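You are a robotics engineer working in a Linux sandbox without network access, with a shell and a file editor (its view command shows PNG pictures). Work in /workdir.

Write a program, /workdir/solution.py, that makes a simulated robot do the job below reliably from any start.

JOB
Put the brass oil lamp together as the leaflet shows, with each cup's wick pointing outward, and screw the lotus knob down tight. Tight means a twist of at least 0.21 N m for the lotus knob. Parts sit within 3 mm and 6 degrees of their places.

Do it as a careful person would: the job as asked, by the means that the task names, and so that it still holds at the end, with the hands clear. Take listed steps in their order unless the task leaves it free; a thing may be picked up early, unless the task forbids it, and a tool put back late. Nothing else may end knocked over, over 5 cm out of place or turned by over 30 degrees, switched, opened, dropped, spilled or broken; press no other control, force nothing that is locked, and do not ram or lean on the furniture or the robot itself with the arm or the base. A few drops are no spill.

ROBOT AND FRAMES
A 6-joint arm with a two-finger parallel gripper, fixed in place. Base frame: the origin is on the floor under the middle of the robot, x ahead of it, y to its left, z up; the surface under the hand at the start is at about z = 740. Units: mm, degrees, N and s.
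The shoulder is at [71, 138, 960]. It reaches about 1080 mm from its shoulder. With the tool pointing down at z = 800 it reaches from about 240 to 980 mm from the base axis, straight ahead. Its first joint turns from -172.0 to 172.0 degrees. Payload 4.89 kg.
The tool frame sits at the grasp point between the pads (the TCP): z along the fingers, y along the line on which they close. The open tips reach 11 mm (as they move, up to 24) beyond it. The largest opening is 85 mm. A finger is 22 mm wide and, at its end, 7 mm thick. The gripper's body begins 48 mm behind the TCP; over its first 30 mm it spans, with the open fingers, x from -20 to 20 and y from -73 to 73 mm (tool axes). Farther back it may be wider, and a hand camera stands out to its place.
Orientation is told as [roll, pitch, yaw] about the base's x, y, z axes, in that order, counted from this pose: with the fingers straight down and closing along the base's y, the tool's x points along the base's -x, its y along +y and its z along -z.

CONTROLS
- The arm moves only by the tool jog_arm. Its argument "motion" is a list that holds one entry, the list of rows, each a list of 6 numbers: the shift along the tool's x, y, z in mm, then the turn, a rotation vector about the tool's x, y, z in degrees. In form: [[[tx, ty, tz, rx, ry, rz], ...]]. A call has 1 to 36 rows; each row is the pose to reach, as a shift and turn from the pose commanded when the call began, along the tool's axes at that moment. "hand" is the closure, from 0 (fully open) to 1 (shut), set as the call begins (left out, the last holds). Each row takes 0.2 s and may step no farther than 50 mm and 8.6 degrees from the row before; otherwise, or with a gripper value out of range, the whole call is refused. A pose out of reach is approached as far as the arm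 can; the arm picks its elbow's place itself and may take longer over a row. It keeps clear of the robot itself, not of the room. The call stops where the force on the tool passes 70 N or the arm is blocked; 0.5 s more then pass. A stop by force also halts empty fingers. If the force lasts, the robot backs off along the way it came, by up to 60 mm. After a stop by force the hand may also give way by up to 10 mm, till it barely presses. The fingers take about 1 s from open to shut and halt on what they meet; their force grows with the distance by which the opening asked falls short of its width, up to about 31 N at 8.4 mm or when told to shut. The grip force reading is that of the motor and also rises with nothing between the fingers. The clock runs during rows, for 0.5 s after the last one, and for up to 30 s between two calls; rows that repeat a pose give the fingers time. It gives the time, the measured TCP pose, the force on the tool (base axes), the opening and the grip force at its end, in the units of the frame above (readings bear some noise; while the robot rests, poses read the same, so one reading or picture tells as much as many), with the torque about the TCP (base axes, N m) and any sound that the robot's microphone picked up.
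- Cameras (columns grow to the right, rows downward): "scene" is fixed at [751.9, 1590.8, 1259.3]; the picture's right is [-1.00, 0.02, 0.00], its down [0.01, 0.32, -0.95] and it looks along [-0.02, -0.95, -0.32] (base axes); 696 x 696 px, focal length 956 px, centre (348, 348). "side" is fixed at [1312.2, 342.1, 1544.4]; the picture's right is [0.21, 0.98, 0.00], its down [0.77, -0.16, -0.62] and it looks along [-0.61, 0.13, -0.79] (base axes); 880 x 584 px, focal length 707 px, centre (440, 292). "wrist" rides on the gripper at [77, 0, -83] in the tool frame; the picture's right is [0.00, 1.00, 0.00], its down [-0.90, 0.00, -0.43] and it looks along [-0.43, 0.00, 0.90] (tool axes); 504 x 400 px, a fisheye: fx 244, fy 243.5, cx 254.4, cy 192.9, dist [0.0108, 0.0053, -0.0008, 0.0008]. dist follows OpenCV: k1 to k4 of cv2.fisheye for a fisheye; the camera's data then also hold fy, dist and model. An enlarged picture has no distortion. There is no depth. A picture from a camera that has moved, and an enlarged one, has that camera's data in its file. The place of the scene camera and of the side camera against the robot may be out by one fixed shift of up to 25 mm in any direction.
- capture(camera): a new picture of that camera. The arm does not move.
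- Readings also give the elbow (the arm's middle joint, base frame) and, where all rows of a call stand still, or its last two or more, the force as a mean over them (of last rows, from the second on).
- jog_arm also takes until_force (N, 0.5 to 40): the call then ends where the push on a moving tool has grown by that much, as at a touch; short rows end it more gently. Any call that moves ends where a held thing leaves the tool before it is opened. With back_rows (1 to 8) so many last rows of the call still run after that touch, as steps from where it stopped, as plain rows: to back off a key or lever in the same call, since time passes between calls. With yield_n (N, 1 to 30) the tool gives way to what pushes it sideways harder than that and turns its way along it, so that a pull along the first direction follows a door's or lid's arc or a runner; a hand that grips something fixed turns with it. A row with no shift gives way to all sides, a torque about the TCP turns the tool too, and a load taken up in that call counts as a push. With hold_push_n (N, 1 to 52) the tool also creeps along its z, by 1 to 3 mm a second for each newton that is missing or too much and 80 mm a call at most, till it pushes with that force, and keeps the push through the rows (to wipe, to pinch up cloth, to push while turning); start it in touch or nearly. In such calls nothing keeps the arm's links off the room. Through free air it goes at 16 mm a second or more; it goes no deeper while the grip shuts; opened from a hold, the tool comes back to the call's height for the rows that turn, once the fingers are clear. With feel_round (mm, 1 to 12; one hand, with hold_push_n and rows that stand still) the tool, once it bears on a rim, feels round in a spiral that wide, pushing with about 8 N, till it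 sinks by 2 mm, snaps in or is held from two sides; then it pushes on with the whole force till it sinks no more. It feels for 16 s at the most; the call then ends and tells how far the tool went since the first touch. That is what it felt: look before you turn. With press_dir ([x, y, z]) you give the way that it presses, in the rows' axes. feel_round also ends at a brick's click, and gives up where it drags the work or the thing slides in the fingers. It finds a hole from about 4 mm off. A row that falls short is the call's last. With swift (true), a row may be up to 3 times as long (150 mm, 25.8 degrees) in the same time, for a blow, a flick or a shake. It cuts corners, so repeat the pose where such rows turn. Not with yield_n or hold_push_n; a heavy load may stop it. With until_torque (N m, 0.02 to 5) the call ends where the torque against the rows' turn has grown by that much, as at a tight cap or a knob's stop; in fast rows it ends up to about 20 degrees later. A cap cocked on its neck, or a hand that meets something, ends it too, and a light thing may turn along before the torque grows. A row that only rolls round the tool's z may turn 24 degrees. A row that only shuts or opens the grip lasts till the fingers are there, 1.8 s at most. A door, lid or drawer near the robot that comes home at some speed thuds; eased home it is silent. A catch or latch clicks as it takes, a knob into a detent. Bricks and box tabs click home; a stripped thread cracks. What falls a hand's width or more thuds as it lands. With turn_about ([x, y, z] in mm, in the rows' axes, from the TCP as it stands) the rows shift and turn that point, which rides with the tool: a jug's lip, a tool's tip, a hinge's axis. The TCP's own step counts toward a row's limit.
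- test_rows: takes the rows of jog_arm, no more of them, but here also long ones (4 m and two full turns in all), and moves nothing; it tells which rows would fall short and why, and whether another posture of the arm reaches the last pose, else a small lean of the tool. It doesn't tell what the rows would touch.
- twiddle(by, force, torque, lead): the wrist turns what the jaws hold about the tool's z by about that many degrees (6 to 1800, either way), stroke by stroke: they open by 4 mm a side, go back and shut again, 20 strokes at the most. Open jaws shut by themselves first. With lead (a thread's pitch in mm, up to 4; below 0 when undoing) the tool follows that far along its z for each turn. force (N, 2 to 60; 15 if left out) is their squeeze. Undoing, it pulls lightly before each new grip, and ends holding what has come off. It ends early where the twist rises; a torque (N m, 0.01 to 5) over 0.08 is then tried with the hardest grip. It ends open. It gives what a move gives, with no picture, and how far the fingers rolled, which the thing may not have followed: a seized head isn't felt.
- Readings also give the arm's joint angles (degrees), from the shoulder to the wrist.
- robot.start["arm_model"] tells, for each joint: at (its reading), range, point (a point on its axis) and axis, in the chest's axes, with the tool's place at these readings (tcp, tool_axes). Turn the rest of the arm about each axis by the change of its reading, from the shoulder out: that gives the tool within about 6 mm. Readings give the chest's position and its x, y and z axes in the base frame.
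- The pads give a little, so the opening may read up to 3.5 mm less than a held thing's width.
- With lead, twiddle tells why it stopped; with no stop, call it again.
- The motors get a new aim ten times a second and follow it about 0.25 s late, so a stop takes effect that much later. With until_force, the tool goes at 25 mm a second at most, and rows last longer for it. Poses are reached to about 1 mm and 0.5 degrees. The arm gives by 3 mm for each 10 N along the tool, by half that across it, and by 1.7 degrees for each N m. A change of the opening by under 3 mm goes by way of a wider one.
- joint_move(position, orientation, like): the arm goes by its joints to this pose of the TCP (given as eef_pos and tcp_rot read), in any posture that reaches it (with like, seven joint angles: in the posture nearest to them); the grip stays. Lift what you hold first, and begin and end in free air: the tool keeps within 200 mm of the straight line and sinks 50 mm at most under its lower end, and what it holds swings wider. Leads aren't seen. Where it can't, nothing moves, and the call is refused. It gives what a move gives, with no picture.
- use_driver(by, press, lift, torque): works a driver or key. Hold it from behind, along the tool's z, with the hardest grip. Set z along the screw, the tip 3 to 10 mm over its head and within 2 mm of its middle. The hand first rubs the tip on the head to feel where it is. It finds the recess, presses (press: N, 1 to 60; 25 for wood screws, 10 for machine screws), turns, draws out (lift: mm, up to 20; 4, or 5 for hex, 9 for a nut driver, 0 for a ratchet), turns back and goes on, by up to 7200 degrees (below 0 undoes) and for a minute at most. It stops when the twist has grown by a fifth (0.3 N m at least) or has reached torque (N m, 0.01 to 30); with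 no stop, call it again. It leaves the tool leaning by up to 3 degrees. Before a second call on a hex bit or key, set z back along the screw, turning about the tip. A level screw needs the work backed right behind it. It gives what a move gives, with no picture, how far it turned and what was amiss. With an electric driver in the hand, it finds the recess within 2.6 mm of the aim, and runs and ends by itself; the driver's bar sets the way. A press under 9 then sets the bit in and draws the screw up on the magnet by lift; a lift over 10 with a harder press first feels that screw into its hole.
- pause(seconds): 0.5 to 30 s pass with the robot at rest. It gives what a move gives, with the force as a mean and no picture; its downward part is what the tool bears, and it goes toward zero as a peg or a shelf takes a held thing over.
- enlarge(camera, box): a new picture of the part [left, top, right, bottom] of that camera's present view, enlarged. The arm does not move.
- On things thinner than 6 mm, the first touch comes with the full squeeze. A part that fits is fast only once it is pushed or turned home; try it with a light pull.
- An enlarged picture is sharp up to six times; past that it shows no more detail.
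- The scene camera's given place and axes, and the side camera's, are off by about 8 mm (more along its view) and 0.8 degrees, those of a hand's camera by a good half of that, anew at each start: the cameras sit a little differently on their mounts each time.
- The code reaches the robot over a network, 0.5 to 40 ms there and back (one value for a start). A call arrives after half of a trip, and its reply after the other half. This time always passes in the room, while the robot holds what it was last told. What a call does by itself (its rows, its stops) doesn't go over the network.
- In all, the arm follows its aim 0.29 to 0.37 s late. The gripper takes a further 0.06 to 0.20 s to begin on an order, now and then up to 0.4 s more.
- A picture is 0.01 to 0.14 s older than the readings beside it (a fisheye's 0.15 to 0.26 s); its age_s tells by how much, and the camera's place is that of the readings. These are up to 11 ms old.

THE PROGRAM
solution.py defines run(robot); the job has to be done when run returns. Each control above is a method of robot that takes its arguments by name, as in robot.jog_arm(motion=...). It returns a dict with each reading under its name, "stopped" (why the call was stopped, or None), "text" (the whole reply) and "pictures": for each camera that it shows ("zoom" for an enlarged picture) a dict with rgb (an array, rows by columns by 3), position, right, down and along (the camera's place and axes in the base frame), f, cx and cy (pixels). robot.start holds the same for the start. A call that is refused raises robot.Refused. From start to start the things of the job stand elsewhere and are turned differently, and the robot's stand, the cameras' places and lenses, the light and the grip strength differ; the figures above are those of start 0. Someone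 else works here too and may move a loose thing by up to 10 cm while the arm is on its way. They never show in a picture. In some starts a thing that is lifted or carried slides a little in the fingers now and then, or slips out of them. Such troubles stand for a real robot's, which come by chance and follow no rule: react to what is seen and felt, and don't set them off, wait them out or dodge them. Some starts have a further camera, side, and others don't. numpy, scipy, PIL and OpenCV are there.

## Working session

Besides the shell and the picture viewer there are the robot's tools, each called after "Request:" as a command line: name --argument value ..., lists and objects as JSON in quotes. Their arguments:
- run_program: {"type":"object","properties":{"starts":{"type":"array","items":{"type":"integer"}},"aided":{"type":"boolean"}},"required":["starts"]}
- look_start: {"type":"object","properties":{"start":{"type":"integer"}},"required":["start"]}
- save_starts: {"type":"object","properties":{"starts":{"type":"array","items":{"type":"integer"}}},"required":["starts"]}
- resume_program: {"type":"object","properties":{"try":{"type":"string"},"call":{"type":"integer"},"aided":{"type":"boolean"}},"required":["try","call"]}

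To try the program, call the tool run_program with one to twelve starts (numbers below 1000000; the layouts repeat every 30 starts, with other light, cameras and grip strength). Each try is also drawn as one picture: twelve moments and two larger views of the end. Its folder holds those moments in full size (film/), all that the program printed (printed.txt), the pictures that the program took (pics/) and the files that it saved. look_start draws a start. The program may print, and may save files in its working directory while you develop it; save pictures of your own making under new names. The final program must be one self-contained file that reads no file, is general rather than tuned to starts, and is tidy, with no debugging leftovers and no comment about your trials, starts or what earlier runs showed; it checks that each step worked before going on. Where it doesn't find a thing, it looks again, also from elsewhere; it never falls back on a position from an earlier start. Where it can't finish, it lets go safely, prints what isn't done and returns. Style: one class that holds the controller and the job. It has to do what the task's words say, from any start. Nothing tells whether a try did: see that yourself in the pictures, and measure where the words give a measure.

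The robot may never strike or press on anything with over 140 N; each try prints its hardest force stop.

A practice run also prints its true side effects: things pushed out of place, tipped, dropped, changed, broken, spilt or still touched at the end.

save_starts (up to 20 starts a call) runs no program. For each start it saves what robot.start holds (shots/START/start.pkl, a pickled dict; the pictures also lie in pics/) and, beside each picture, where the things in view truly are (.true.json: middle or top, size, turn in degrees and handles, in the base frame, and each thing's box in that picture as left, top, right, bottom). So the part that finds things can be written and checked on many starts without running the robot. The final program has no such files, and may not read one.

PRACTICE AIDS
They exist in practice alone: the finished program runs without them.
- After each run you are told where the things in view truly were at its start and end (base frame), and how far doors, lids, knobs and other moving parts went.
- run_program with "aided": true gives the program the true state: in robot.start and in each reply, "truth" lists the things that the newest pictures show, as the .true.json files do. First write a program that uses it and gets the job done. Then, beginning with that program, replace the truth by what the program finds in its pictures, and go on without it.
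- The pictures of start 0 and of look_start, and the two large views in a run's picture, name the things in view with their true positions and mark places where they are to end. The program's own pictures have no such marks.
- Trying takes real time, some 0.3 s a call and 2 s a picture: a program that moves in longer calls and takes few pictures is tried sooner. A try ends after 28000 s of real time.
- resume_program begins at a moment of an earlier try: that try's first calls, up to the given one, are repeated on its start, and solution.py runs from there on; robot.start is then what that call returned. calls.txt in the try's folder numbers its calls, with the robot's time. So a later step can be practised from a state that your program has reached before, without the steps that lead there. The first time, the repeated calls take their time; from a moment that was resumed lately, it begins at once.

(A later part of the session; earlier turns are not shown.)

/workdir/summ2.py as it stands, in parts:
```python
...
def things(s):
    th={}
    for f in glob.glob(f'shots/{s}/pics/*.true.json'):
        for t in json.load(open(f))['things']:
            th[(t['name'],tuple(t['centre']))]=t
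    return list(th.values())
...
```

View /workdir/v/a.png

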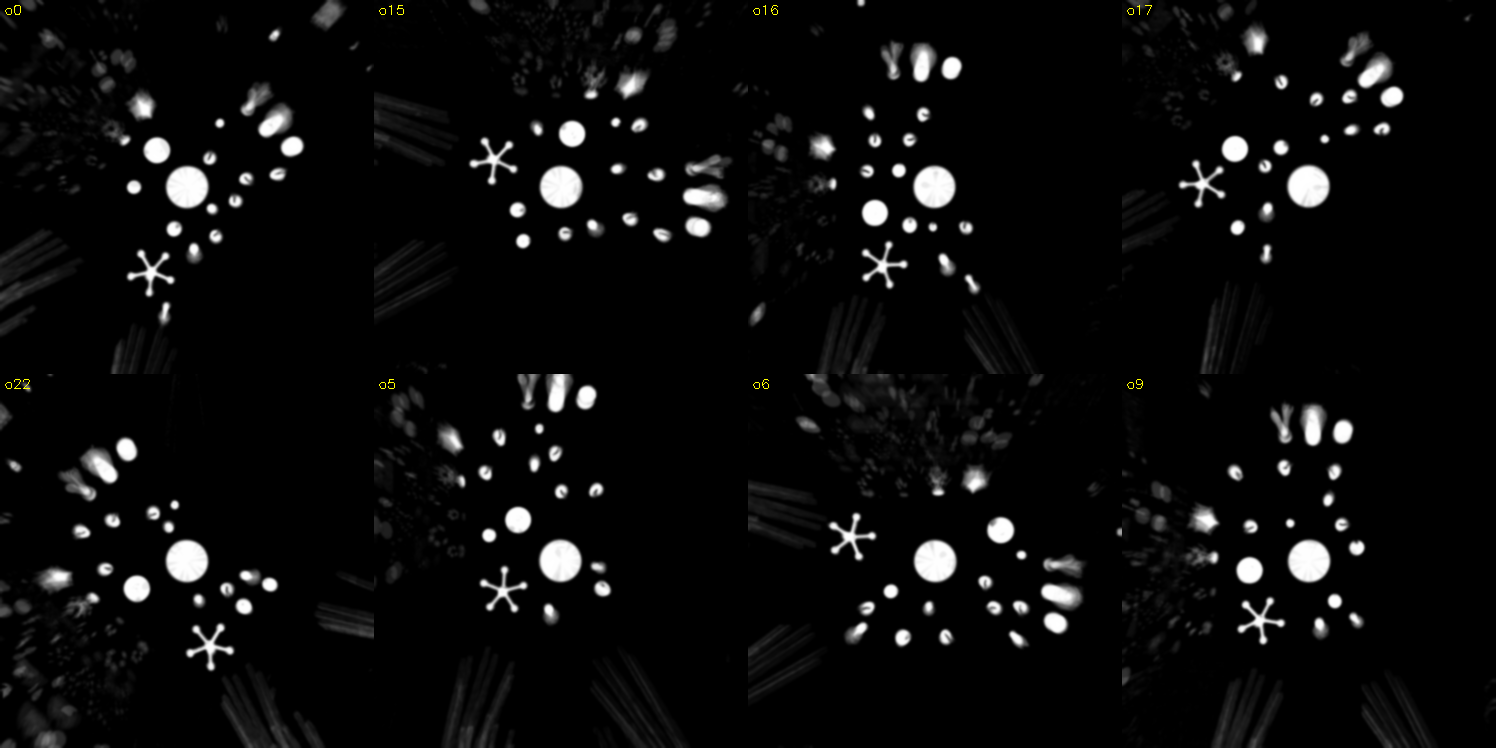

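```bash
cd /workdir && ls -la && cat vis.py
```

```text
total 108
drwxr-xr-x  7 agent agent  4096 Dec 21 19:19 .
drwxr-xr-x 22 root  root   4096 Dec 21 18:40 ..
-rw-r--r--  1 agent agent  3235 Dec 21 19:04 base.py
-rw-r--r--  1 agent agent  1964 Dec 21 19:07 cal.py
-rw-r--r--  1 agent agent  2421 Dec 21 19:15 ctl.py
-rw-r--r--  1 agent agent   910 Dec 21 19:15 exp.py
-rw-r--r--  1 agent agent  1439 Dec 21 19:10 feas.py
-rw-r--r--  1 agent agent   943 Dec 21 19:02 fkchk.py
-rw-r--r--  1 agent agent  1327 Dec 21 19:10 kin.py
-rw-r--r--  1 agent agent   519 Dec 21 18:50 mont.py
-rw-r--r--  1 agent agent  3316 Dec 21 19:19 off.py
drwxr-xr-x  2 agent agent  4096 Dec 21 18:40 pics
-rw-r--r--  1 agent agent  1455 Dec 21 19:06 rect.py
drwxr-xr-x 14 agent agent  4096 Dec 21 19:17 runs
drwxr-xr-x 32 agent agent  4096 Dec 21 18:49 shots
-rw-r--r--  1 agent agent 10301 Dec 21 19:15 solution.py
drwxr-xr-x  3 agent agent  4096 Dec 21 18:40 start0
-rw-r--r--  1 agent agent   856 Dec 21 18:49 summ.py
-rw-r--r--  1 agent agent  1029 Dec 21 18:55 summ2.py
-rw-r--r--  1 agent agent   645 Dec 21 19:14 t1.py
-rw-r--r--  1 agent agent   589 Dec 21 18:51 tile.py
drwxr-xr-x  2 agent agent  4096 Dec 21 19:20 v
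-rw-r--r--  1 agent agent  7508 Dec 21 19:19 vis.py
import numpy as np, cv2
from types import SimpleNamespace as Record
from scipy.spatial.transform import Rotation

def turn(vector):
    return Rotation.from_rotvec(vector, degrees=True).as_matrix()

def lathe(profile, sides=48, at=(0, 0)):
    """Convex pieces of a turned body, given as (radius, height) corners from the bottom up."""
    angle = np.arange(sides) * 2 * np.pi / sides
    rings = [np.c_[at[0] + r * np.cos(angle), at[1] + r * np.sin(angle), np.full(sides, float(z))] for r, z in profile]
    step = np.diff(np.array(profile, float), axis=0)
    hollow = step[:-1, 0] * step[1:, 1] - step[:-1, 1] * step[1:, 0] < -1e-6
    cuts = [0, *(np.flatnonzero(hollow) + 1), len(profile) - 1]
    return [np.vstack(rings[a:b + 1]) for a, b in zip(cuts, cuts[1:])]

def block(x, y, z):
    return np.array([(a, b, c) for a in x for b in y for c in z], float)

PROFILES={
 'lamp foot':[(64,0),(64,4),(58,6),(58,11),(45,15),(45,19),(25,25),(24,30)],
 'bell collar':[(21,0),(22,1),(22,9),(11.5,17),(10,19),(13,20.5),(13,24)],
 'long stem':[(13,0),(13,3),(9,6),(13.5,13),(15,18),(14.5,21),(9.5,33),(9.5,44),(13,46.5),(13,50)],
 'wide ring':[(12,0),(20,4),(20,14),(11,18)],
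 'short stem':[(12,0),(12,3),(8.5,6),(8.5,30),(12,32.5),(12,36)],
 'top bowl':[(14,0),(26,3.5),(39,11),(39,13),(10.5,13),(10.5,26)],
 'small bead':[(9,0),(12.5,3.5),(12.5,10.5),(9,14)],
 'oil cup':[(10.5,0),(10.5,2),(7,5),(8.5,9),(18,16),(18,25)],
 'lotus knob':[(11.5,0),(11.5,12),(8,13),(14,21),(14,31),(5,45),(.7,53)],
 'five-armed carrier':[(14,0),(14,6),(12,8),(12,22)],
}
def carrier(reach=66,disc=11,dh=4,w=4,ah=5,peg=3,ph=12):
    arm=[block((10,reach),(-w,w),(0,ah))]+lathe([(disc,0),(disc,dh)],24,(reach,0))+lathe([(peg,dh),(peg,ph)],12,(reach,0))
    return [p@turn([0,0,72*k]).T for k in range(5) for p in arm]
def spout(tip=29,w=8,z=25,low=17):
    return [np.array([(16,-w,z),(16,w,z),(tip,0,z+.5),(17,0,low)],float)]
def make(name,prof=None,extra=()):
    s=lathe(prof if prof is not None else PROFILES[name])
    if name=='five-armed carrier': s+=carrier(*extra)
    if name=='oil cup': s+=spout(*extra)
    return s
SHAPES={n:make(n) for n in PROFILES}

def view_of(pic):
    rgb=pic['rgb'].astype(np.float32)
    yellow=rgb[...,1]-rgb[...,2]
    share=yellow/(rgb.sum(2)+12)
    axes=Rotation.from_matrix(np.array([pic['right'],pic['down'],pic['along']],float)).as_matrix()
    return Record(rgb=pic['rgb'],yellow=yellow,brass=np.clip((share-.09)/.08,0,1),eye=np.array(pic['position'],float),axes=axes,
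                  f=np.array([pic['f'],pic.get('fy',pic['f'])]),centre=np.array([pic['cx'],pic['cy']]),dist=pic.get('dist'))

def project(view, points):
    p=(points-view.eye)@view.axes.T
    if view.dist is None:
        return view.centre+view.f*p[...,:2]/np.maximum(p[...,2:],1e-3)
    off=np.hypot(p[...,:1],p[...,1:2])+1e-9
    a=np.arctan2(off,p[...,2:])
    return view.centre+view.f*p[...,:2]/off*a*np.polyval([*view.dist[::-1],1],a*a)

def sample(image, uv, outside=np.nan):
    uv=(np.asarray(uv)-.5).astype(np.float32)
    flat=uv.reshape(1,-1,2) if uv.ndim==2 else uv
    return cv2.remap(image,flat,None,cv2.INTER_LINEAR,borderValue=outside).reshape(uv.shape[:-1])

def outline(view, shape, R, t, count=160):
    hulls=[]
    for piece in shape:
        uv=project(view,piece@R.T+t)
        order=cv2.convexHull(uv.astype(np.float32),returnPoints=False)[:,0]
        order=np.r_[order,order[0]]
        hulls.append((piece[order],uv[order]))
    every=np.vstack([uv for _,uv in hulls]); low=every.min(0); span=np.ptp(every,axis=0).max()
    scale=240/span
    mask=np.zeros((256,256),np.uint8)
    pts,px,normals=[],[],[]
    for corners,uv in hulls:
        cv2.fillConvexPoly(mask,np.round(((uv-low)*scale+8)*16).astype(np.int32),1,shift=4)
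        edge=np.diff(uv,axis=0); length=np.hypot(*edge.T)+1e-9; arc=np.r_[0,np.cumsum(length)]
        s=np.arange(0,arc[-1],3.2*span/count); i=np.searchsorted(arc,s,'right')-1; k=((s-arc[i])/length[i])[:,None]
        pts.append(corners[i]+k*(corners[i+1]-corners[i])); px.append(uv[i]+k*edge[i])
        normals.append(edge[i,::-1]*[1,-1]/length[i,None])
    pts,px,normals=map(np.vstack,(pts,px,normals))
    probe=np.round((px-low)*scale+8+2*normals).astype(int)
    free=mask[probe[:,1],probe[:,0]]==0
    return pts[free],normals[free]

def edges(view, uv, normals, reach):
    """offset along normals to the brass edge; nan where none"""
    s=np.arange(-reach-4,reach+4.01,.5)
    line=uv[:,None]+s[:,None]*normals[:,None]
    brass=sample(view.brass,line); yellow=sample(view.yellow,line)
    c=np.cumsum(np.nan_to_num(brass,nan=0),1); bad=np.cumsum(np.isnan(brass),1)
    m=np.arange(8,len(s)-8)
    drop=((c[:,m-1]-c[:,m-7])-(c[:,m+6]-c[:,m]))/6*(bad[:,m+8]==bad[:,m-8])
    best=np.argmax(drop-.25*np.abs(s[m])/reach,1); rows=np.arange(len(uv))
    near=m[best][:,None]+np.arange(-5,6)
    fall=np.maximum(-np.diff(np.nan_to_num(yellow[rows[:,None],near]),axis=1),0)**2+1e-9
    offset=(fall*(s[near[:,1:]]-.25)).sum(1)/fall.sum(1)
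    return np.where(drop[rows,best]>.45,offset,np.nan)

def circle(radius, height, count=16):
    angle = np.arange(count) * 2 * np.pi / count
    return np.c_[radius * np.cos(angle), radius * np.sin(angle), np.full(count, float(height))]

def foot_scores(view, places):
    inner=np.vstack([circle(56,8),circle(36,22,8)]); outer=np.vstack([circle(78,8),circle(25,62,8)])
    def cover(points):
        where=places[:,None]+points
        ahead=((where-view.eye)@view.axes[2]>50)
        return np.where(ahead,sample(view.brass,project(view,where)),np.nan)
    return np.nan_to_num(cover(inner)).mean(1)-np.nan_to_num(cover(outer),nan=.5).mean(1)

UP=np.array([0,0,1.])
def rays(view, uv):
    p=(uv-view.centre)/view.f
    if view.dist is not None:
        bent=np.linalg.norm(p,axis=-1,keepdims=True)+1e-9; a=bent
        for _ in range(4): a=bent/np.polyval([*view.dist[::-1],1],a*a)
        return np.concatenate([p/bent*np.sin(a),np.cos(a)],-1)@view.axes
    p=np.concatenate([p,np.ones_like(p[...,:1])],-1)
    return p/np.linalg.norm(p,axis=-1,keepdims=True)@view.axes

def measure(view, rim, R, t, reach):
    """For outline points: their places, the way each one is measured, and how far (mm) the edge lies that way."""
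    corners,normals=rim
    points=corners@R.T+t
    uv=project(view,points)
    way=np.stack([((project(view,points+d)-uv)*normals).sum(1) for d in np.eye(3)*.1],1)*10
    scale=np.linalg.norm(way,axis=1)
    shown=~np.isnan(sample(view.brass,uv))
    off=edges(view,uv,normals,int(max(2,np.ceil(reach*np.median(scale)))))
    return points[shown],(way/scale[:,None])[shown],(off/scale)[shown],scale[shown]

def solve(A,b,spread,prior):
    x=np.zeros(A.shape[1]); ok=~np.isnan(b); A,b=A[ok],b[ok]
    for k in (4,2,1,1,1):
        w=1/(1+((b-A@x)/(k*spread))**2)**2
        x=np.linalg.solve((A.T*w)@A+np.diag(prior),(A.T*w)@b)
    return x

def fit(views, shape, R, t, free=(0,1), reaches=(6,3,1.5), fresh=False):
    free=list(free); rims=None
    for reach in reaches:
        if rims is None or fresh: rims=[outline(v,shape,R,t) for v in views]
        points,way,off,scale=map(np.concatenate,zip(*[measure(v,rim,R,t,reach) for v,rim in zip(views,rims)]))
        if len(off)<20: return R,t,0.
        A=np.c_[way,np.cross(points-t,way)*np.pi/180][:,free]
        x=np.zeros(6); x[free]=solve(A,off,reach/3,np.full(len(free),.05))
        R,t=turn(x[3:])@R,t+x[:3]
    miss=(off-A@x[free])/np.hypot(.35,.45/scale)
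    return R,t,float(np.nan_to_num(np.exp(-miss**2/2)).mean())
```

```bash
cd /workdir && cat kin.py ctl.py exp.py off.py summ2.py tile.py feas.py
```

```text
import numpy as np
from scipy.spatial.transform import Rotation
from scipy.spatial import cKDTree
DOWN=np.diag([-1.,1,-1])
def tool_axes(yaw,tilt):
    yaw,tilt=np.broadcast_arrays(yaw,tilt)
    return Rotation.from_euler('ZY',np.stack([yaw,-tilt],-1),degrees=True).as_matrix()@DOWN
def posture(P,R):
    base=np.array([60,0,960.]); z=R[:,:,2]
    w3=P-242*z-base
    q1=np.arctan2(w3[:,1],w3[:,0])-np.arcsin(np.clip(134/np.hypot(w3[:,0],w3[:,1]),-1,1))
    out=np.c_[np.cos(q1),np.sin(q1),0*q1]; side=np.c_[-np.sin(q1),np.cos(q1),0*q1]
    u=np.cross(z,side); u/=np.linalg.norm(u,axis=1,keepdims=True)
    w2=w3-100*u; r=(w2*out).sum(1); h=w2[:,2]
    c=(r*r+h*h-425**2-392**2)/(2*425*392); q3=np.arccos(np.clip(c,-1,1))
    q2=np.arctan2(r,h)-np.arctan2(392*np.sin(q3),425+392*np.cos(q3))
    elbow=425*(np.sin(q2)[:,None]*out+np.cos(q2)[:,None]*[0,0,1])
    x=R[:,:,0]; q6=np.arctan2((np.cross(-u,x)*z).sum(1),(-u*x).sum(1))
    caps=[(138*side,elbow*400/425+138*side,50,10),(elbow+27*side,elbow+147*side,55,4),(elbow+7*side,w2-127*side,38,12),(w2-147*side,w2,40,5),(w2-10*u,w3+10*u,40,4),(w3-20*z,w3+100*z,40,5)]
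    pts=np.concatenate([a[:,None]+np.linspace(0,1,n)[:,None]*(b-a)[:,None] for a,b,_,n in caps],1)+base
    rad=np.concatenate([[r]*n for _,_,r,n in caps])
    return np.degrees(np.c_[q1,q2,q3,q6]),c<1,pts,rad
BASE=np.array([60,0,960.])
def rotvec(R): return Rotation.from_matrix(R).as_rotvec(degrees=True)
def wrap(a): return (np.asarray(a)+180)%360-180
def bearing(p): return np.degrees(np.arctan2(p[...,1],p[...,0]))
def heading(yaw): return np.array([np.cos(np.radians(yaw)),np.sin(np.radians(yaw)),0])
def leg(a,b,mm=30,deg=6):
    (p0,R0),(p1,R1)=a,b
    q=posture(np.array([p0,p1]),np.array([R0,R1]))[0]
    swing=wrap(q[1,0]-q[0,0])-(q[1,3]-q[0,3])
    spin=bearing(R1[:,1])-bearing(R0[:,1]); spin+=360*np.round((swing-spin)/360)
    lean=rotvec(turn([0,0,-spin])@R1@R0.T)
    polar=np.array([[np.hypot(*(p-BASE)[:2]),bearing(p-BASE),p[2]] for p in (p0,p1)]); d=polar[1]-polar[0]; d[1]=wrap(d[1])
    length=np.linalg.norm(d*[1,np.radians(polar[:,0].max()),1])
    n=int(max(1,np.ceil(length/mm),np.ceil(np.hypot(spin,np.linalg.norm(lean))/deg)))
    s=np.arange(1,n+1)[:,None]/n; r,az,z=(polar[0]+s*d).T
    return np.c_[BASE[0]+r*np.cos(np.radians(az)),r*np.sin(np.radians(az)),z], turn(s*[0,0,spin])@turn(s*lean)@R0
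class Ctl:
    def __init__(s,robot):
        s.robot=robot; s.state=robot.start; s.pics=[]; s.table=740.
    def pose(s):
        return np.array(s.state['eef_pos'],float), Rotation.from_euler('xyz',s.state['tcp_rot'],degrees=True).as_matrix()@DOWN
    def follow(s,P,R,rest=0,**kw):
        P=np.r_[P,[P[-1]]*rest] if rest else P; R=np.r_[R,[R[-1]]*rest] if rest else R
        i=0
        while i<len(P):
            p,A=s.pose(); n=min(36,len(P)-i)
            w=rotvec(A.T@R[i:i+n]); big=np.flatnonzero(np.linalg.norm(w,axis=1)>165)
            if len(big): n=big[0]
            s.state=s.robot.jog_arm(motion=[np.c_[(P[i:i+n]-p)@A,w[:n]].tolist()],**kw); i+=n
            if s.state['stopped']: print('stopped',s.state['stopped']); return False
        return True
    def go(s,p,R,rest=2): return s.follow(*leg(s.pose(),(p,R)),rest=rest)
    def shot(s,tag,box=None):
        r=s.robot.capture(camera='wrist') if box is None else s.robot.enlarge(camera='wrist',box=box)
        pic=r['pictures']['wrist' if box is None else 'zoom']
        s.pics.append(dict(tag=tag,pic=pic,read={k:v for k,v in s.state.items() if k not in('pictures','truth')},truth=r.get('truth')))
        return view_of(pic)
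    def zoom(s,v,P,half,tag):
        u=np.clip(project(v,np.array(P,float)),half,[504-half,400-half]).round().astype(int).tolist()
        return s.shot(tag,[u[0]-half,u[1]-half,u[0]+half,u[1]+half])
import pickle
def run(robot):
    c=Ctl(robot)
    g=np.mgrid[-1050:1051:10,-1050:1051:10].reshape(2,-1).T; g=g[(np.hypot(*g.T)<1050)&(np.hypot(*g.T)>300)]; g=np.c_[g,np.full(len(g),740.)]
    F=g[foot_scores(view_of(robot.start['pictures']['scene']),g).argmax()]
    p,R=c.pose(); c.go(np.r_[p[:2],max(p[2],1090)],R,0)
    for k,rel in enumerate((150,90,30,-30,-90,-150)):
        a=bearing(F-BASE); S=BASE+heading(a)*min(np.hypot(*(F-BASE)[:2]),740); S[2]=1090
        yaw=a+rel; R=tool_axes(yaw,8)
        T=S-30*heading(yaw)
        while not (posture(T[None],R[None])[0][0,2]>25): T=T-10*heading(a)
        c.go(T,R); v=c.shot('a')
        if k==0:
            near=g[np.hypot(*(g-F)[:,:2].T)<200]; F=near[foot_scores(v,near).argmax()]
        c.zoom(v,F,62,'foot')
        c.go(T+heading(yaw-90)*45+[0,0,-15],R); c.shot('b')
    pickle.dump(dict(pics=c.pics,start=robot.start,F=F),open('data.pkl','wb'))
import pickle,sys,time
from vis import *
from kin import *
def rpy(a): return Rotation.from_euler('xyz',a,degrees=True).as_matrix()@DOWN
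def aim(v,M):
    v.eye=v.tcp+v.tool@M.at; v.axes=M.axes@v.tool.T
def load(run):
    D=pickle.load(open(run+'/data.pkl','rb')); st=D['start']; w=view_of(st['pictures']['wrist']); R=rpy(st['tcp_rot'])
    M=Record(axes=w.axes@R,at=R.T@(w.eye-st['eef_pos'])); V=[]
    for x in D['pics']:
        v=view_of(x['pic']); v.tcp=np.array(x['read']['eef_pos']); v.tool=v.axes.T@M.axes; v.tag=x['tag']; aim(v,M); V.append(v)
    T={}
    for t in st['truth']+[t for x in D['pics'] for t in x['truth']]: T[t['name'],tuple(t['centre'])]=t
    return D,M,V,list(T.values())
def calibrate(views,M,t):
    pri=np.array([0,0,1/4.,1/16.,1/16.,1/16.,4,4,4])*.5; tot=np.zeros(9)
    for reach in (12,6,3,1.5,1):
        A,b=[],[]
        for v in views:
            aim(v,M); P,g,off,sc=measure(v,outline(v,SHAPES['lamp foot'],np.eye(3),t),np.eye(3),t,reach)
            A.append(np.c_[g,-g@v.tool,-np.cross(P-v.eye,g)@v.tool*np.pi/180]); b.append(off)
        A,b=np.vstack(A),np.concatenate(b)
        x=solve(A,b+A@tot,reach/3,pri+1e-6) if 0 else solve(A,b,reach/3,pri+1e-6)
        t=t+x[:3]; M.at=M.at+x[3:6]; M.axes=M.axes@turn(x[6:]).T; tot+=x
    return t,tot,np.nanmedian(abs(b-A@x))
def handmask(V):
    raw=[v for v in V if v.dist is not None]
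    mx=np.max([v.rgb.max(2) for v in raw],0); m=(mx<.75*np.median(mx)).astype(np.uint8); m[:215,60:440]=0
    m=cv2.dilate(m,np.ones((9,9)))>0
    for v in raw: v.brass[m]=np.nan; v.hidden=m
def prep(run):
    D,M,V,T=load(run)
    t,tot,res=calibrate([v for v in V if v.tag=='foot'],M,D['F'].copy())
    for v in V: aim(v,M)
    handmask(V)
    return D,M,V,T,t,tot,res
if __name__=='__main__':
  for s in (0,5,6,9,15,16,17,22):
    t0=time.time(); D,M,V,T,F,tot,res=prep(f'runs/007_start{s}')
    ft=[x for x in T if x['name']=='lamp foot'][0]['centre']
    print(s,np.round(F-[ft[0],ft[1],740],1),np.round(tot[3:],2),round(res,3))
    A=[v for v in V if v.tag=='a']; raw=[v for v in V if v.dist is not None]
    gx=np.mgrid[-560:561:3,-560:561:3].transpose(1,2,0); G=np.dstack([gx+F[:2],np.full(gx.shape[:2],F[2]+10)])
    b=np.array([sample(v.brass,project(v,G)) for v in raw]); n=(~np.isnan(b)).sum(0); occ=np.nansum(b,0)/np.maximum(n,3)
    occ=cv2.GaussianBlur(occ.astype(np.float32),(0,0),1)
    cv2.imwrite(f'v/o{s}.png',(occ*255).astype(np.uint8))
    k,lab,st,cen=cv2.connectedComponentsWithStats((occ>.72).astype(np.uint8))
    for i in range(1,k):
        if st[i,4]<8: continue
        c=np.array([F[0]-560+3*cen[i,1],F[1]-560+3*cen[i,0],F[2]])
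        if np.linalg.norm(c-F)<60: continue
        tr=min(T,key=lambda t:np.hypot(*(t['centre']-c)[:2])); d=np.hypot(*(tr['centre']-c)[:2])
        sc=[]
        for nme in SHAPES:
            if nme in('lamp foot','five-armed carrier'): continue
            R,t,q=fit(A,SHAPES[nme][:-1] if nme=='oil cup' else SHAPES[nme],np.eye(3),c); sc.append((q,nme,t))
        sc.sort(key=lambda x:-x[0])
        name=tr['name'] if d<15 else '-'
        if name!=sc[0][1] and sc[0][0]>.3 or (name in SHAPES and name!='five-armed carrier' and (sc[0][0]-sc[1][0]<.15 or name!=sc[0][1])): print('   ',name,st[i,4],[(round(q,2),n_) for q,n_,t in sc[:2]])
    print('   t',round(time.time()-t0,1))
import pickle,json,glob,os
import numpy as np, cv2
def things(s):
    th={}
    for f in glob.glob(f'shots/{s}/pics/*.true.json'):
        for t in json.load(open(f))['things']:
            th[(t['name'],tuple(t['centre']))]=t
    return list(th.values())
if __name__=='__main__':
  tiles=[]
  for s in sorted(int(x) for x in os.listdir('shots')):
    th=things(s)
    d=pickle.load(open(f'shots/{s}/start.pkl','rb'))
    r=lambda t: np.hypot(t['centre'][0]-60,t['centre'][1])
    P=[t for t in th if t['name'] in 'bell collar,five-armed carrier,long stem,lotus knob,oil cup,short stem,small bead,top bowl,wide ring'.split(',')]
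    f=[t for t in th if t['name']=='lamp foot'][0]
    allp=P+[f]
    gap=min((np.hypot(*(np.array(a['centre'])-b['centre'])[:2]),a['name'],b['name']) for i,a in enumerate(allp) for b in allp[:i])
    print(s,len(P),'foot',round(r(f)),'far:',[(t['name'],round(r(t))) for t in P if r(t)>890],'min',round(min(map(r,P))),'gap',round(gap[0]),set(t['tilt'] for t in P),set(t['foot_top_z'][0] for t in P))
import sys,cv2,numpy as np
out=sys.argv[1]; n=int(sys.argv[2]); sc=float(sys.argv[3])
ims=[cv2.imread(f) for f in sys.argv[4:]]
ims=[cv2.resize(i,None,fx=sc,fy=sc,interpolation=cv2.INTER_AREA if sc<1 else cv2.INTER_CUBIC) for i in ims]
H=max(i.shape[0] for i in ims); W=max(i.shape[1] for i in ims)
ims=[np.pad(i,((0,H-i.shape[0]),(0,W-i.shape[1]),(0,0))) for i in ims]
for i,f in zip(ims,sys.argv[4:]): cv2.putText(i,f.split('/')[-1][:-4],(4,14),0,0.45,(0,255,255),1)
while len(ims)%n: ims.append(ims[0]*0)
cv2.imwrite(out,np.vstack([np.hstack(ims[i:i+n]) for i in range(0,len(ims),n)]))
from kin import *
from summ2 import things
import os
def leaf(t):
    c=np.array(t['centre']); a=np.radians(t['yaw']); e=np.array([np.cos(a),np.sin(a),0]); n=np.array([np.sin(a),-np.cos(a),0])
    u,v=np.meshgrid(np.linspace(-210,210,85),np.linspace(0,1,60))
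    return (np.array([c[0],c[1],740])+u.reshape(-1,1)*e+(96.5-135*v.reshape(-1,1))*n+265*v.reshape(-1,1)*[0,0,1])
G={'bell collar':8,'long stem':47,'wide ring':9,'five-armed carrier':19,'short stem':33,'top bowl':23,'small bead':8,'oil cup':20,'lotus knob':27}
for s in sorted(int(x) for x in os.listdir('shots')):
    th=things(s); f=[t for t in th if t['name']=='lamp foot'][0]
    L=[t for t in th if t['name']=='leaflet' and np.linalg.norm(np.array(t['centre'])-f['centre'])<500]
    if not L: print(s,'no leaflet truth'); continue
    tree=cKDTree(leaf(L[0])); out=[]
    for t in th:
        if t['name'] not in G: continue
        yaw,tilt=[a.ravel() for a in np.meshgrid(np.arange(0,360,5.),np.arange(36,61,4.) if t['name'] in('bell collar','long stem','wide ring') else np.arange(0,61,4.))]
        R=tool_axes(yaw,tilt); P=np.array([*t['centre'][:2],740+G[t['name']]])-17*R[:,:,2]
        q,ok,pts,rad=posture(P,R); ok&=q[:,2]>8
        gap=np.where(ok,(tree.query(pts)[0]-rad).min(1),-999); i=gap.argmax()
        if gap[i]<25: out.append((t['name'],round(np.hypot(t['centre'][0]-60,t['centre'][1])),round(gap[i]),tilt[i],np.round(q[i,1:3]).tolist()))
    print(s,out)
```

View /workdir/start0/pics/000_scene.png

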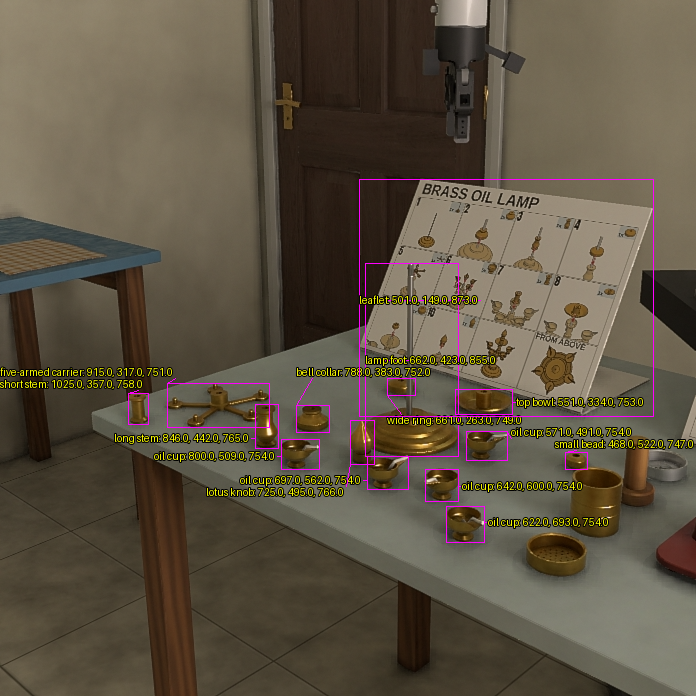

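View /workdir/start0/pics/000_side.png

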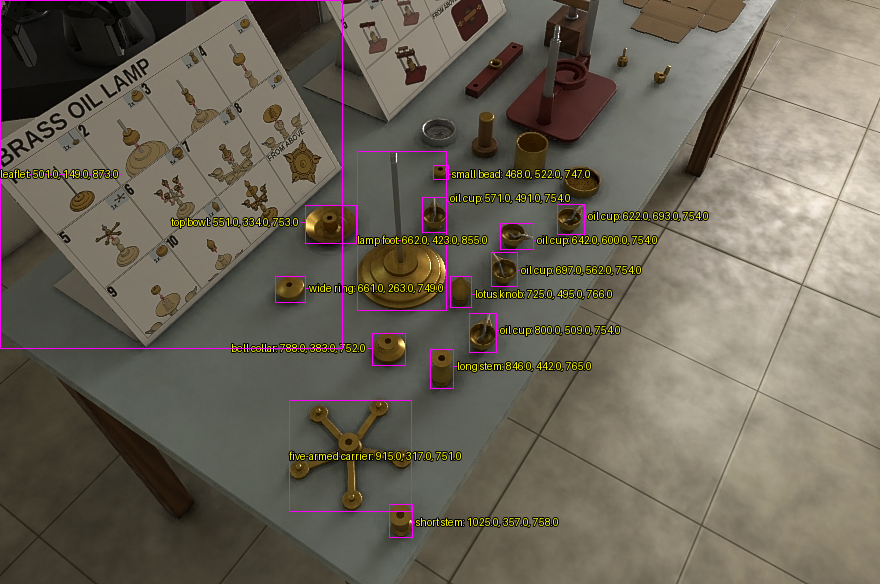

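```bash
cd /workdir && ls runs runs/007_start0 runs/007_start0/pics v; python3 -c "
from summ2 import things
for t in things(0): print(t)
"
```

```text
runs:
003_start0
004_start0
005_start0
006_start5
007_start0
007_start15
007_start16
007_start17
007_start22
007_start5
007_start6
007_start9

runs/007_start0:
calls.txt
data.pkl
film
film.png
pics
printed.txt
solution.py

runs/007_start0/pics:
000_scene.json
000_scene.png
000_side.json
000_side.png
000_wrist.json
000_wrist.png
005_wrist.json
005_wrist.png
006_zoom.json
006_zoom.png
008_wrist.json
008_wrist.png
011_wrist.json
011_wrist.png
012_zoom.json
012_zoom.png
014_wrist.json
014_wrist.png
016_wrist.json
016_wrist.png
017_zoom.json
017_zoom.png
020_wrist.json
020_wrist.png
022_wrist.json
022_wrist.png
023_zoom.json
023_zoom.png
025_wrist.json
025_wrist.png
028_wrist.json
028_wrist.png
029_zoom.json
029_zoom.png
031_wrist.json
031_wrist.png
033_wrist.json
033_wrist.png
034_zoom.json
034_zoom.png
037_wrist.json
037_wrist.png

v:
a.png
b.png
c0.png
c1.png
c2.png
c3.png
c4.png
c5.png
c6.png
c7.png
o0.png
o15.png
o16.png
o17.png
o22.png
o5.png
o6.png
o9.png
r00_foot.png
r00_tip.png
r01_collar.png
r02_stem.png
r03_ring.png
r04_carrier.png
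r05_stem.png
r06_bowl.png
r07_bead.png
r08_cup.png
r09_cup.png
r10_cup.png
r11_cup.png
r12_cup.png
r13_knob.png
r15_die.png
{'name': 'lamp foot', 'centre': [662.0, 423.0, 855.0], 'size': [128.0, 128.0, 230.0], 'yaw': 135.0, 'tilt': 0, 'foot_top_z': [740.0, 970.0], 'box': [365, 263, 458, 456]}
{'name': 'bell collar', 'centre': [788.0, 383.0, 752.0], 'size': [44.0, 44.0, 24.0], 'yaw': 50.0, 'tilt': 0, 'foot_top_z': [740.0, 764.0], 'box': [296, 405, 329, 432]}
{'name': 'long stem', 'centre': [846.0, 442.0, 765.0], 'size': [32.0, 32.0, 50.0], 'yaw': 158.0, 'tilt': 0, 'foot_top_z': [740.0, 790.0], 'box': [255, 404, 278, 448]}
{'name': 'wide ring', 'centre': [661.0, 263.0, 749.0], 'size': [40.0, 40.0, 18.0], 'yaw': -11.0, 'tilt': 0, 'foot_top_z': [740.0, 758.0], 'box': [387, 378, 415, 395]}
{'name': 'five-armed carrier', 'centre': [915.0, 317.0, 751.0], 'size': [145.0, 139.0, 22.0], 'yaw': -132.0, 'tilt': 0, 'foot_top_z': [740.0, 762.0], 'box': [167, 383, 269, 427]}
{'name': 'short stem', 'centre': [1025.0, 357.0, 758.0], 'size': [24.0, 24.0, 36.0], 'yaw': -47.0, 'tilt': 0, 'foot_top_z': [740.0, 776.0], 'box': [128, 393, 148, 424]}
{'name': 'top bowl', 'centre': [551.0, 334.0, 753.0], 'size': [78.0, 78.0, 26.0], 'yaw': -21.0, 'tilt': 0, 'foot_top_z': [740.0, 766.0], 'box': [455, 389, 512, 414]}
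{'name': 'small bead', 'centre': [468.0, 522.0, 747.0], 'size': [25.0, 25.0, 14.0], 'yaw': -124.0, 'tilt': 0, 'foot_top_z': [740.0, 754.0], 'box': [565, 452, 587, 469]}
{'name': 'oil cup', 'centre': [800.0, 509.0, 754.0], 'size': [49.0, 36.0, 28.0], 'yaw': 150.0, 'tilt': 0, 'foot_top_z': [740.0, 767.0], 'box': [281, 439, 319, 469]}
{'name': 'oil cup', 'centre': [622.0, 693.0, 754.0], 'size': [49.0, 36.0, 28.0], 'yaw': 120.0, 'tilt': 0, 'foot_top_z': [740.0, 767.0], 'box': [446, 506, 484, 542]}
{'name': 'oil cup', 'centre': [697.0, 562.0, 754.0], 'size': [49.0, 36.0, 28.0], 'yaw': -160.0, 'tilt': 0, 'foot_top_z': [740.0, 767.0], 'box': [367, 456, 408, 489]}
{'name': 'oil cup', 'centre': [571.0, 491.0, 754.0], 'size': [49.0, 36.0, 28.0], 'yaw': 169.0, 'tilt': 0, 'foot_top_z': [740.0, 767.0], 'box': [466, 431, 507, 460]}
{'name': 'oil cup', 'centre': [642.0, 600.0, 754.0], 'size': [49.0, 36.0, 28.0], 'yaw': 48.0, 'tilt': 0, 'foot_top_z': [740.0, 767.0], 'box': [425, 469, 458, 501]}
{'name': 'lotus knob', 'centre': [725.0, 495.0, 766.0], 'size': [29.0, 29.0, 53.0], 'yaw': -125.0, 'tilt': 0, 'foot_top_z': [740.0, 793.0], 'box': [350, 420, 374, 464]}
{'name': 'leaflet', 'centre': [501.0, 149.0, 873.0], 'size': [420.0, 193.0, 265.0], 'yaw': 134.0, 'tilt': 0, 'foot_top_z': [740.0, 1005.0], 'box': [359, 179, 653, 416]}
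```

```bash
cd /workdir && python3 tile.py v/a.png 4 0.62 v/r00_foot.png v/r00_tip.png v/r01_collar.png v/r02_stem.png v/r03_ring.png v/r04_carrier.png v/r05_stem.png v/r06_bowl.png v/r07_bead.png v/r08_cup.png v/r09_cup.png v/r13_knob.png; python3 -c "
import cv2; print(cv2.imread('v/a.png').shape)"; cat rect.py; ls runs/005_start0/pics | head -50
```

```text
(1302, 2380, 3)
import pickle,sys,numpy as np,cv2
from base import *
D=pickle.load(open('runs/006_start5/data.pkl','rb')); T=D['start']['truth']
out={}
for x in D['pics']:
    i,n=x['tag']; t=T[i]; c=x['pic']
    P=np.array(t['centre']); P[2]=740
    d=P-c['position']; d[2]=0; d/=np.linalg.norm(d); e=np.array([d[1],-d[0],0])
    rgb=c['rgb'].astype(np.float32); yel=(rgb[...,1]-rgb[...,2])/(rgb.sum(2)+10)
    big=t['size'][0]>70 and n!='tip'
    s=6 if big else 10
    W,H=(960,420) if big else (600,700)
    u,v=np.meshgrid(np.arange(W),np.arange(H))
    z0=185 if n=='tip' else 0
    if big and n=='five-armed carrier': pass
    Q=P+((u-W/2)/s)[...,None]*e+((H-(130 if big else 110)-v)/s+z0)[...,None]*np.array([0,0,1.])
    m=project(c,Q).astype(np.float32)
    im=cv2.remap(c['rgb'][:,:,::-1].copy(),m[...,0],m[...,1],cv2.INTER_CUBIC)
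    im=np.clip((im/255.)**0.7*255,0,255).astype(np.uint8)
    ov=im.copy()
    for k in range(-80,81,5):
        cv2.line(ov,(int(W/2+k*s),0),(int(W/2+k*s),H),(255,80,0) if k%10==0 else (255,200,200),1)
        y=int(H-(130 if big else 110)-k*s); cv2.line(ov,(0,y),(W,y),(255,80,0) if k%10==0 else (255,200,200),1)
        if k%10==0: cv2.putText(im,str(k),(0,y),0,.4,(0,255,255));cv2.putText(im,str(k),(int(W/2+k*s),10),0,.4,(0,255,255))
    im=cv2.addWeighted(im,.7,ov,.3,0)
    cv2.imwrite(f'v/r{i:02d}_{n.split()[-1]}.png',im)
    print(i,n,np.degrees(np.arctan2(c['position'][2]-755,np.linalg.norm((P-c['position'])[:2]))))
000_scene.json
000_scene.png
000_side.json
000_side.png
000_wrist.json
000_wrist.png
030_wrist.json
030_wrist.png
031_zoom.json
031_zoom.png
032_zoom.json
032_zoom.png
033_zoom.json
033_zoom.png
035_wrist.json
035_wrist.png
036_zoom.json
036_zoom.png
037_zoom.json
037_zoom.png
038_zoom.json
038_zoom.png
041_wrist.json
041_wrist.png
042_zoom.json
042_zoom.png
043_zoom.json
043_zoom.png
044_zoom.json
044_zoom.png
046_wrist.json
046_wrist.png
047_zoom.json
047_zoom.png
048_zoom.json
048_zoom.png
049_zoom.json
049_zoom.png
052_wrist.json
052_wrist.png
053_zoom.json
053_zoom.png
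054_zoom.json
054_zoom.png
055_zoom.json
055_zoom.png
058_wrist.json
058_wrist.png
059_zoom.json
059_zoom.png
```

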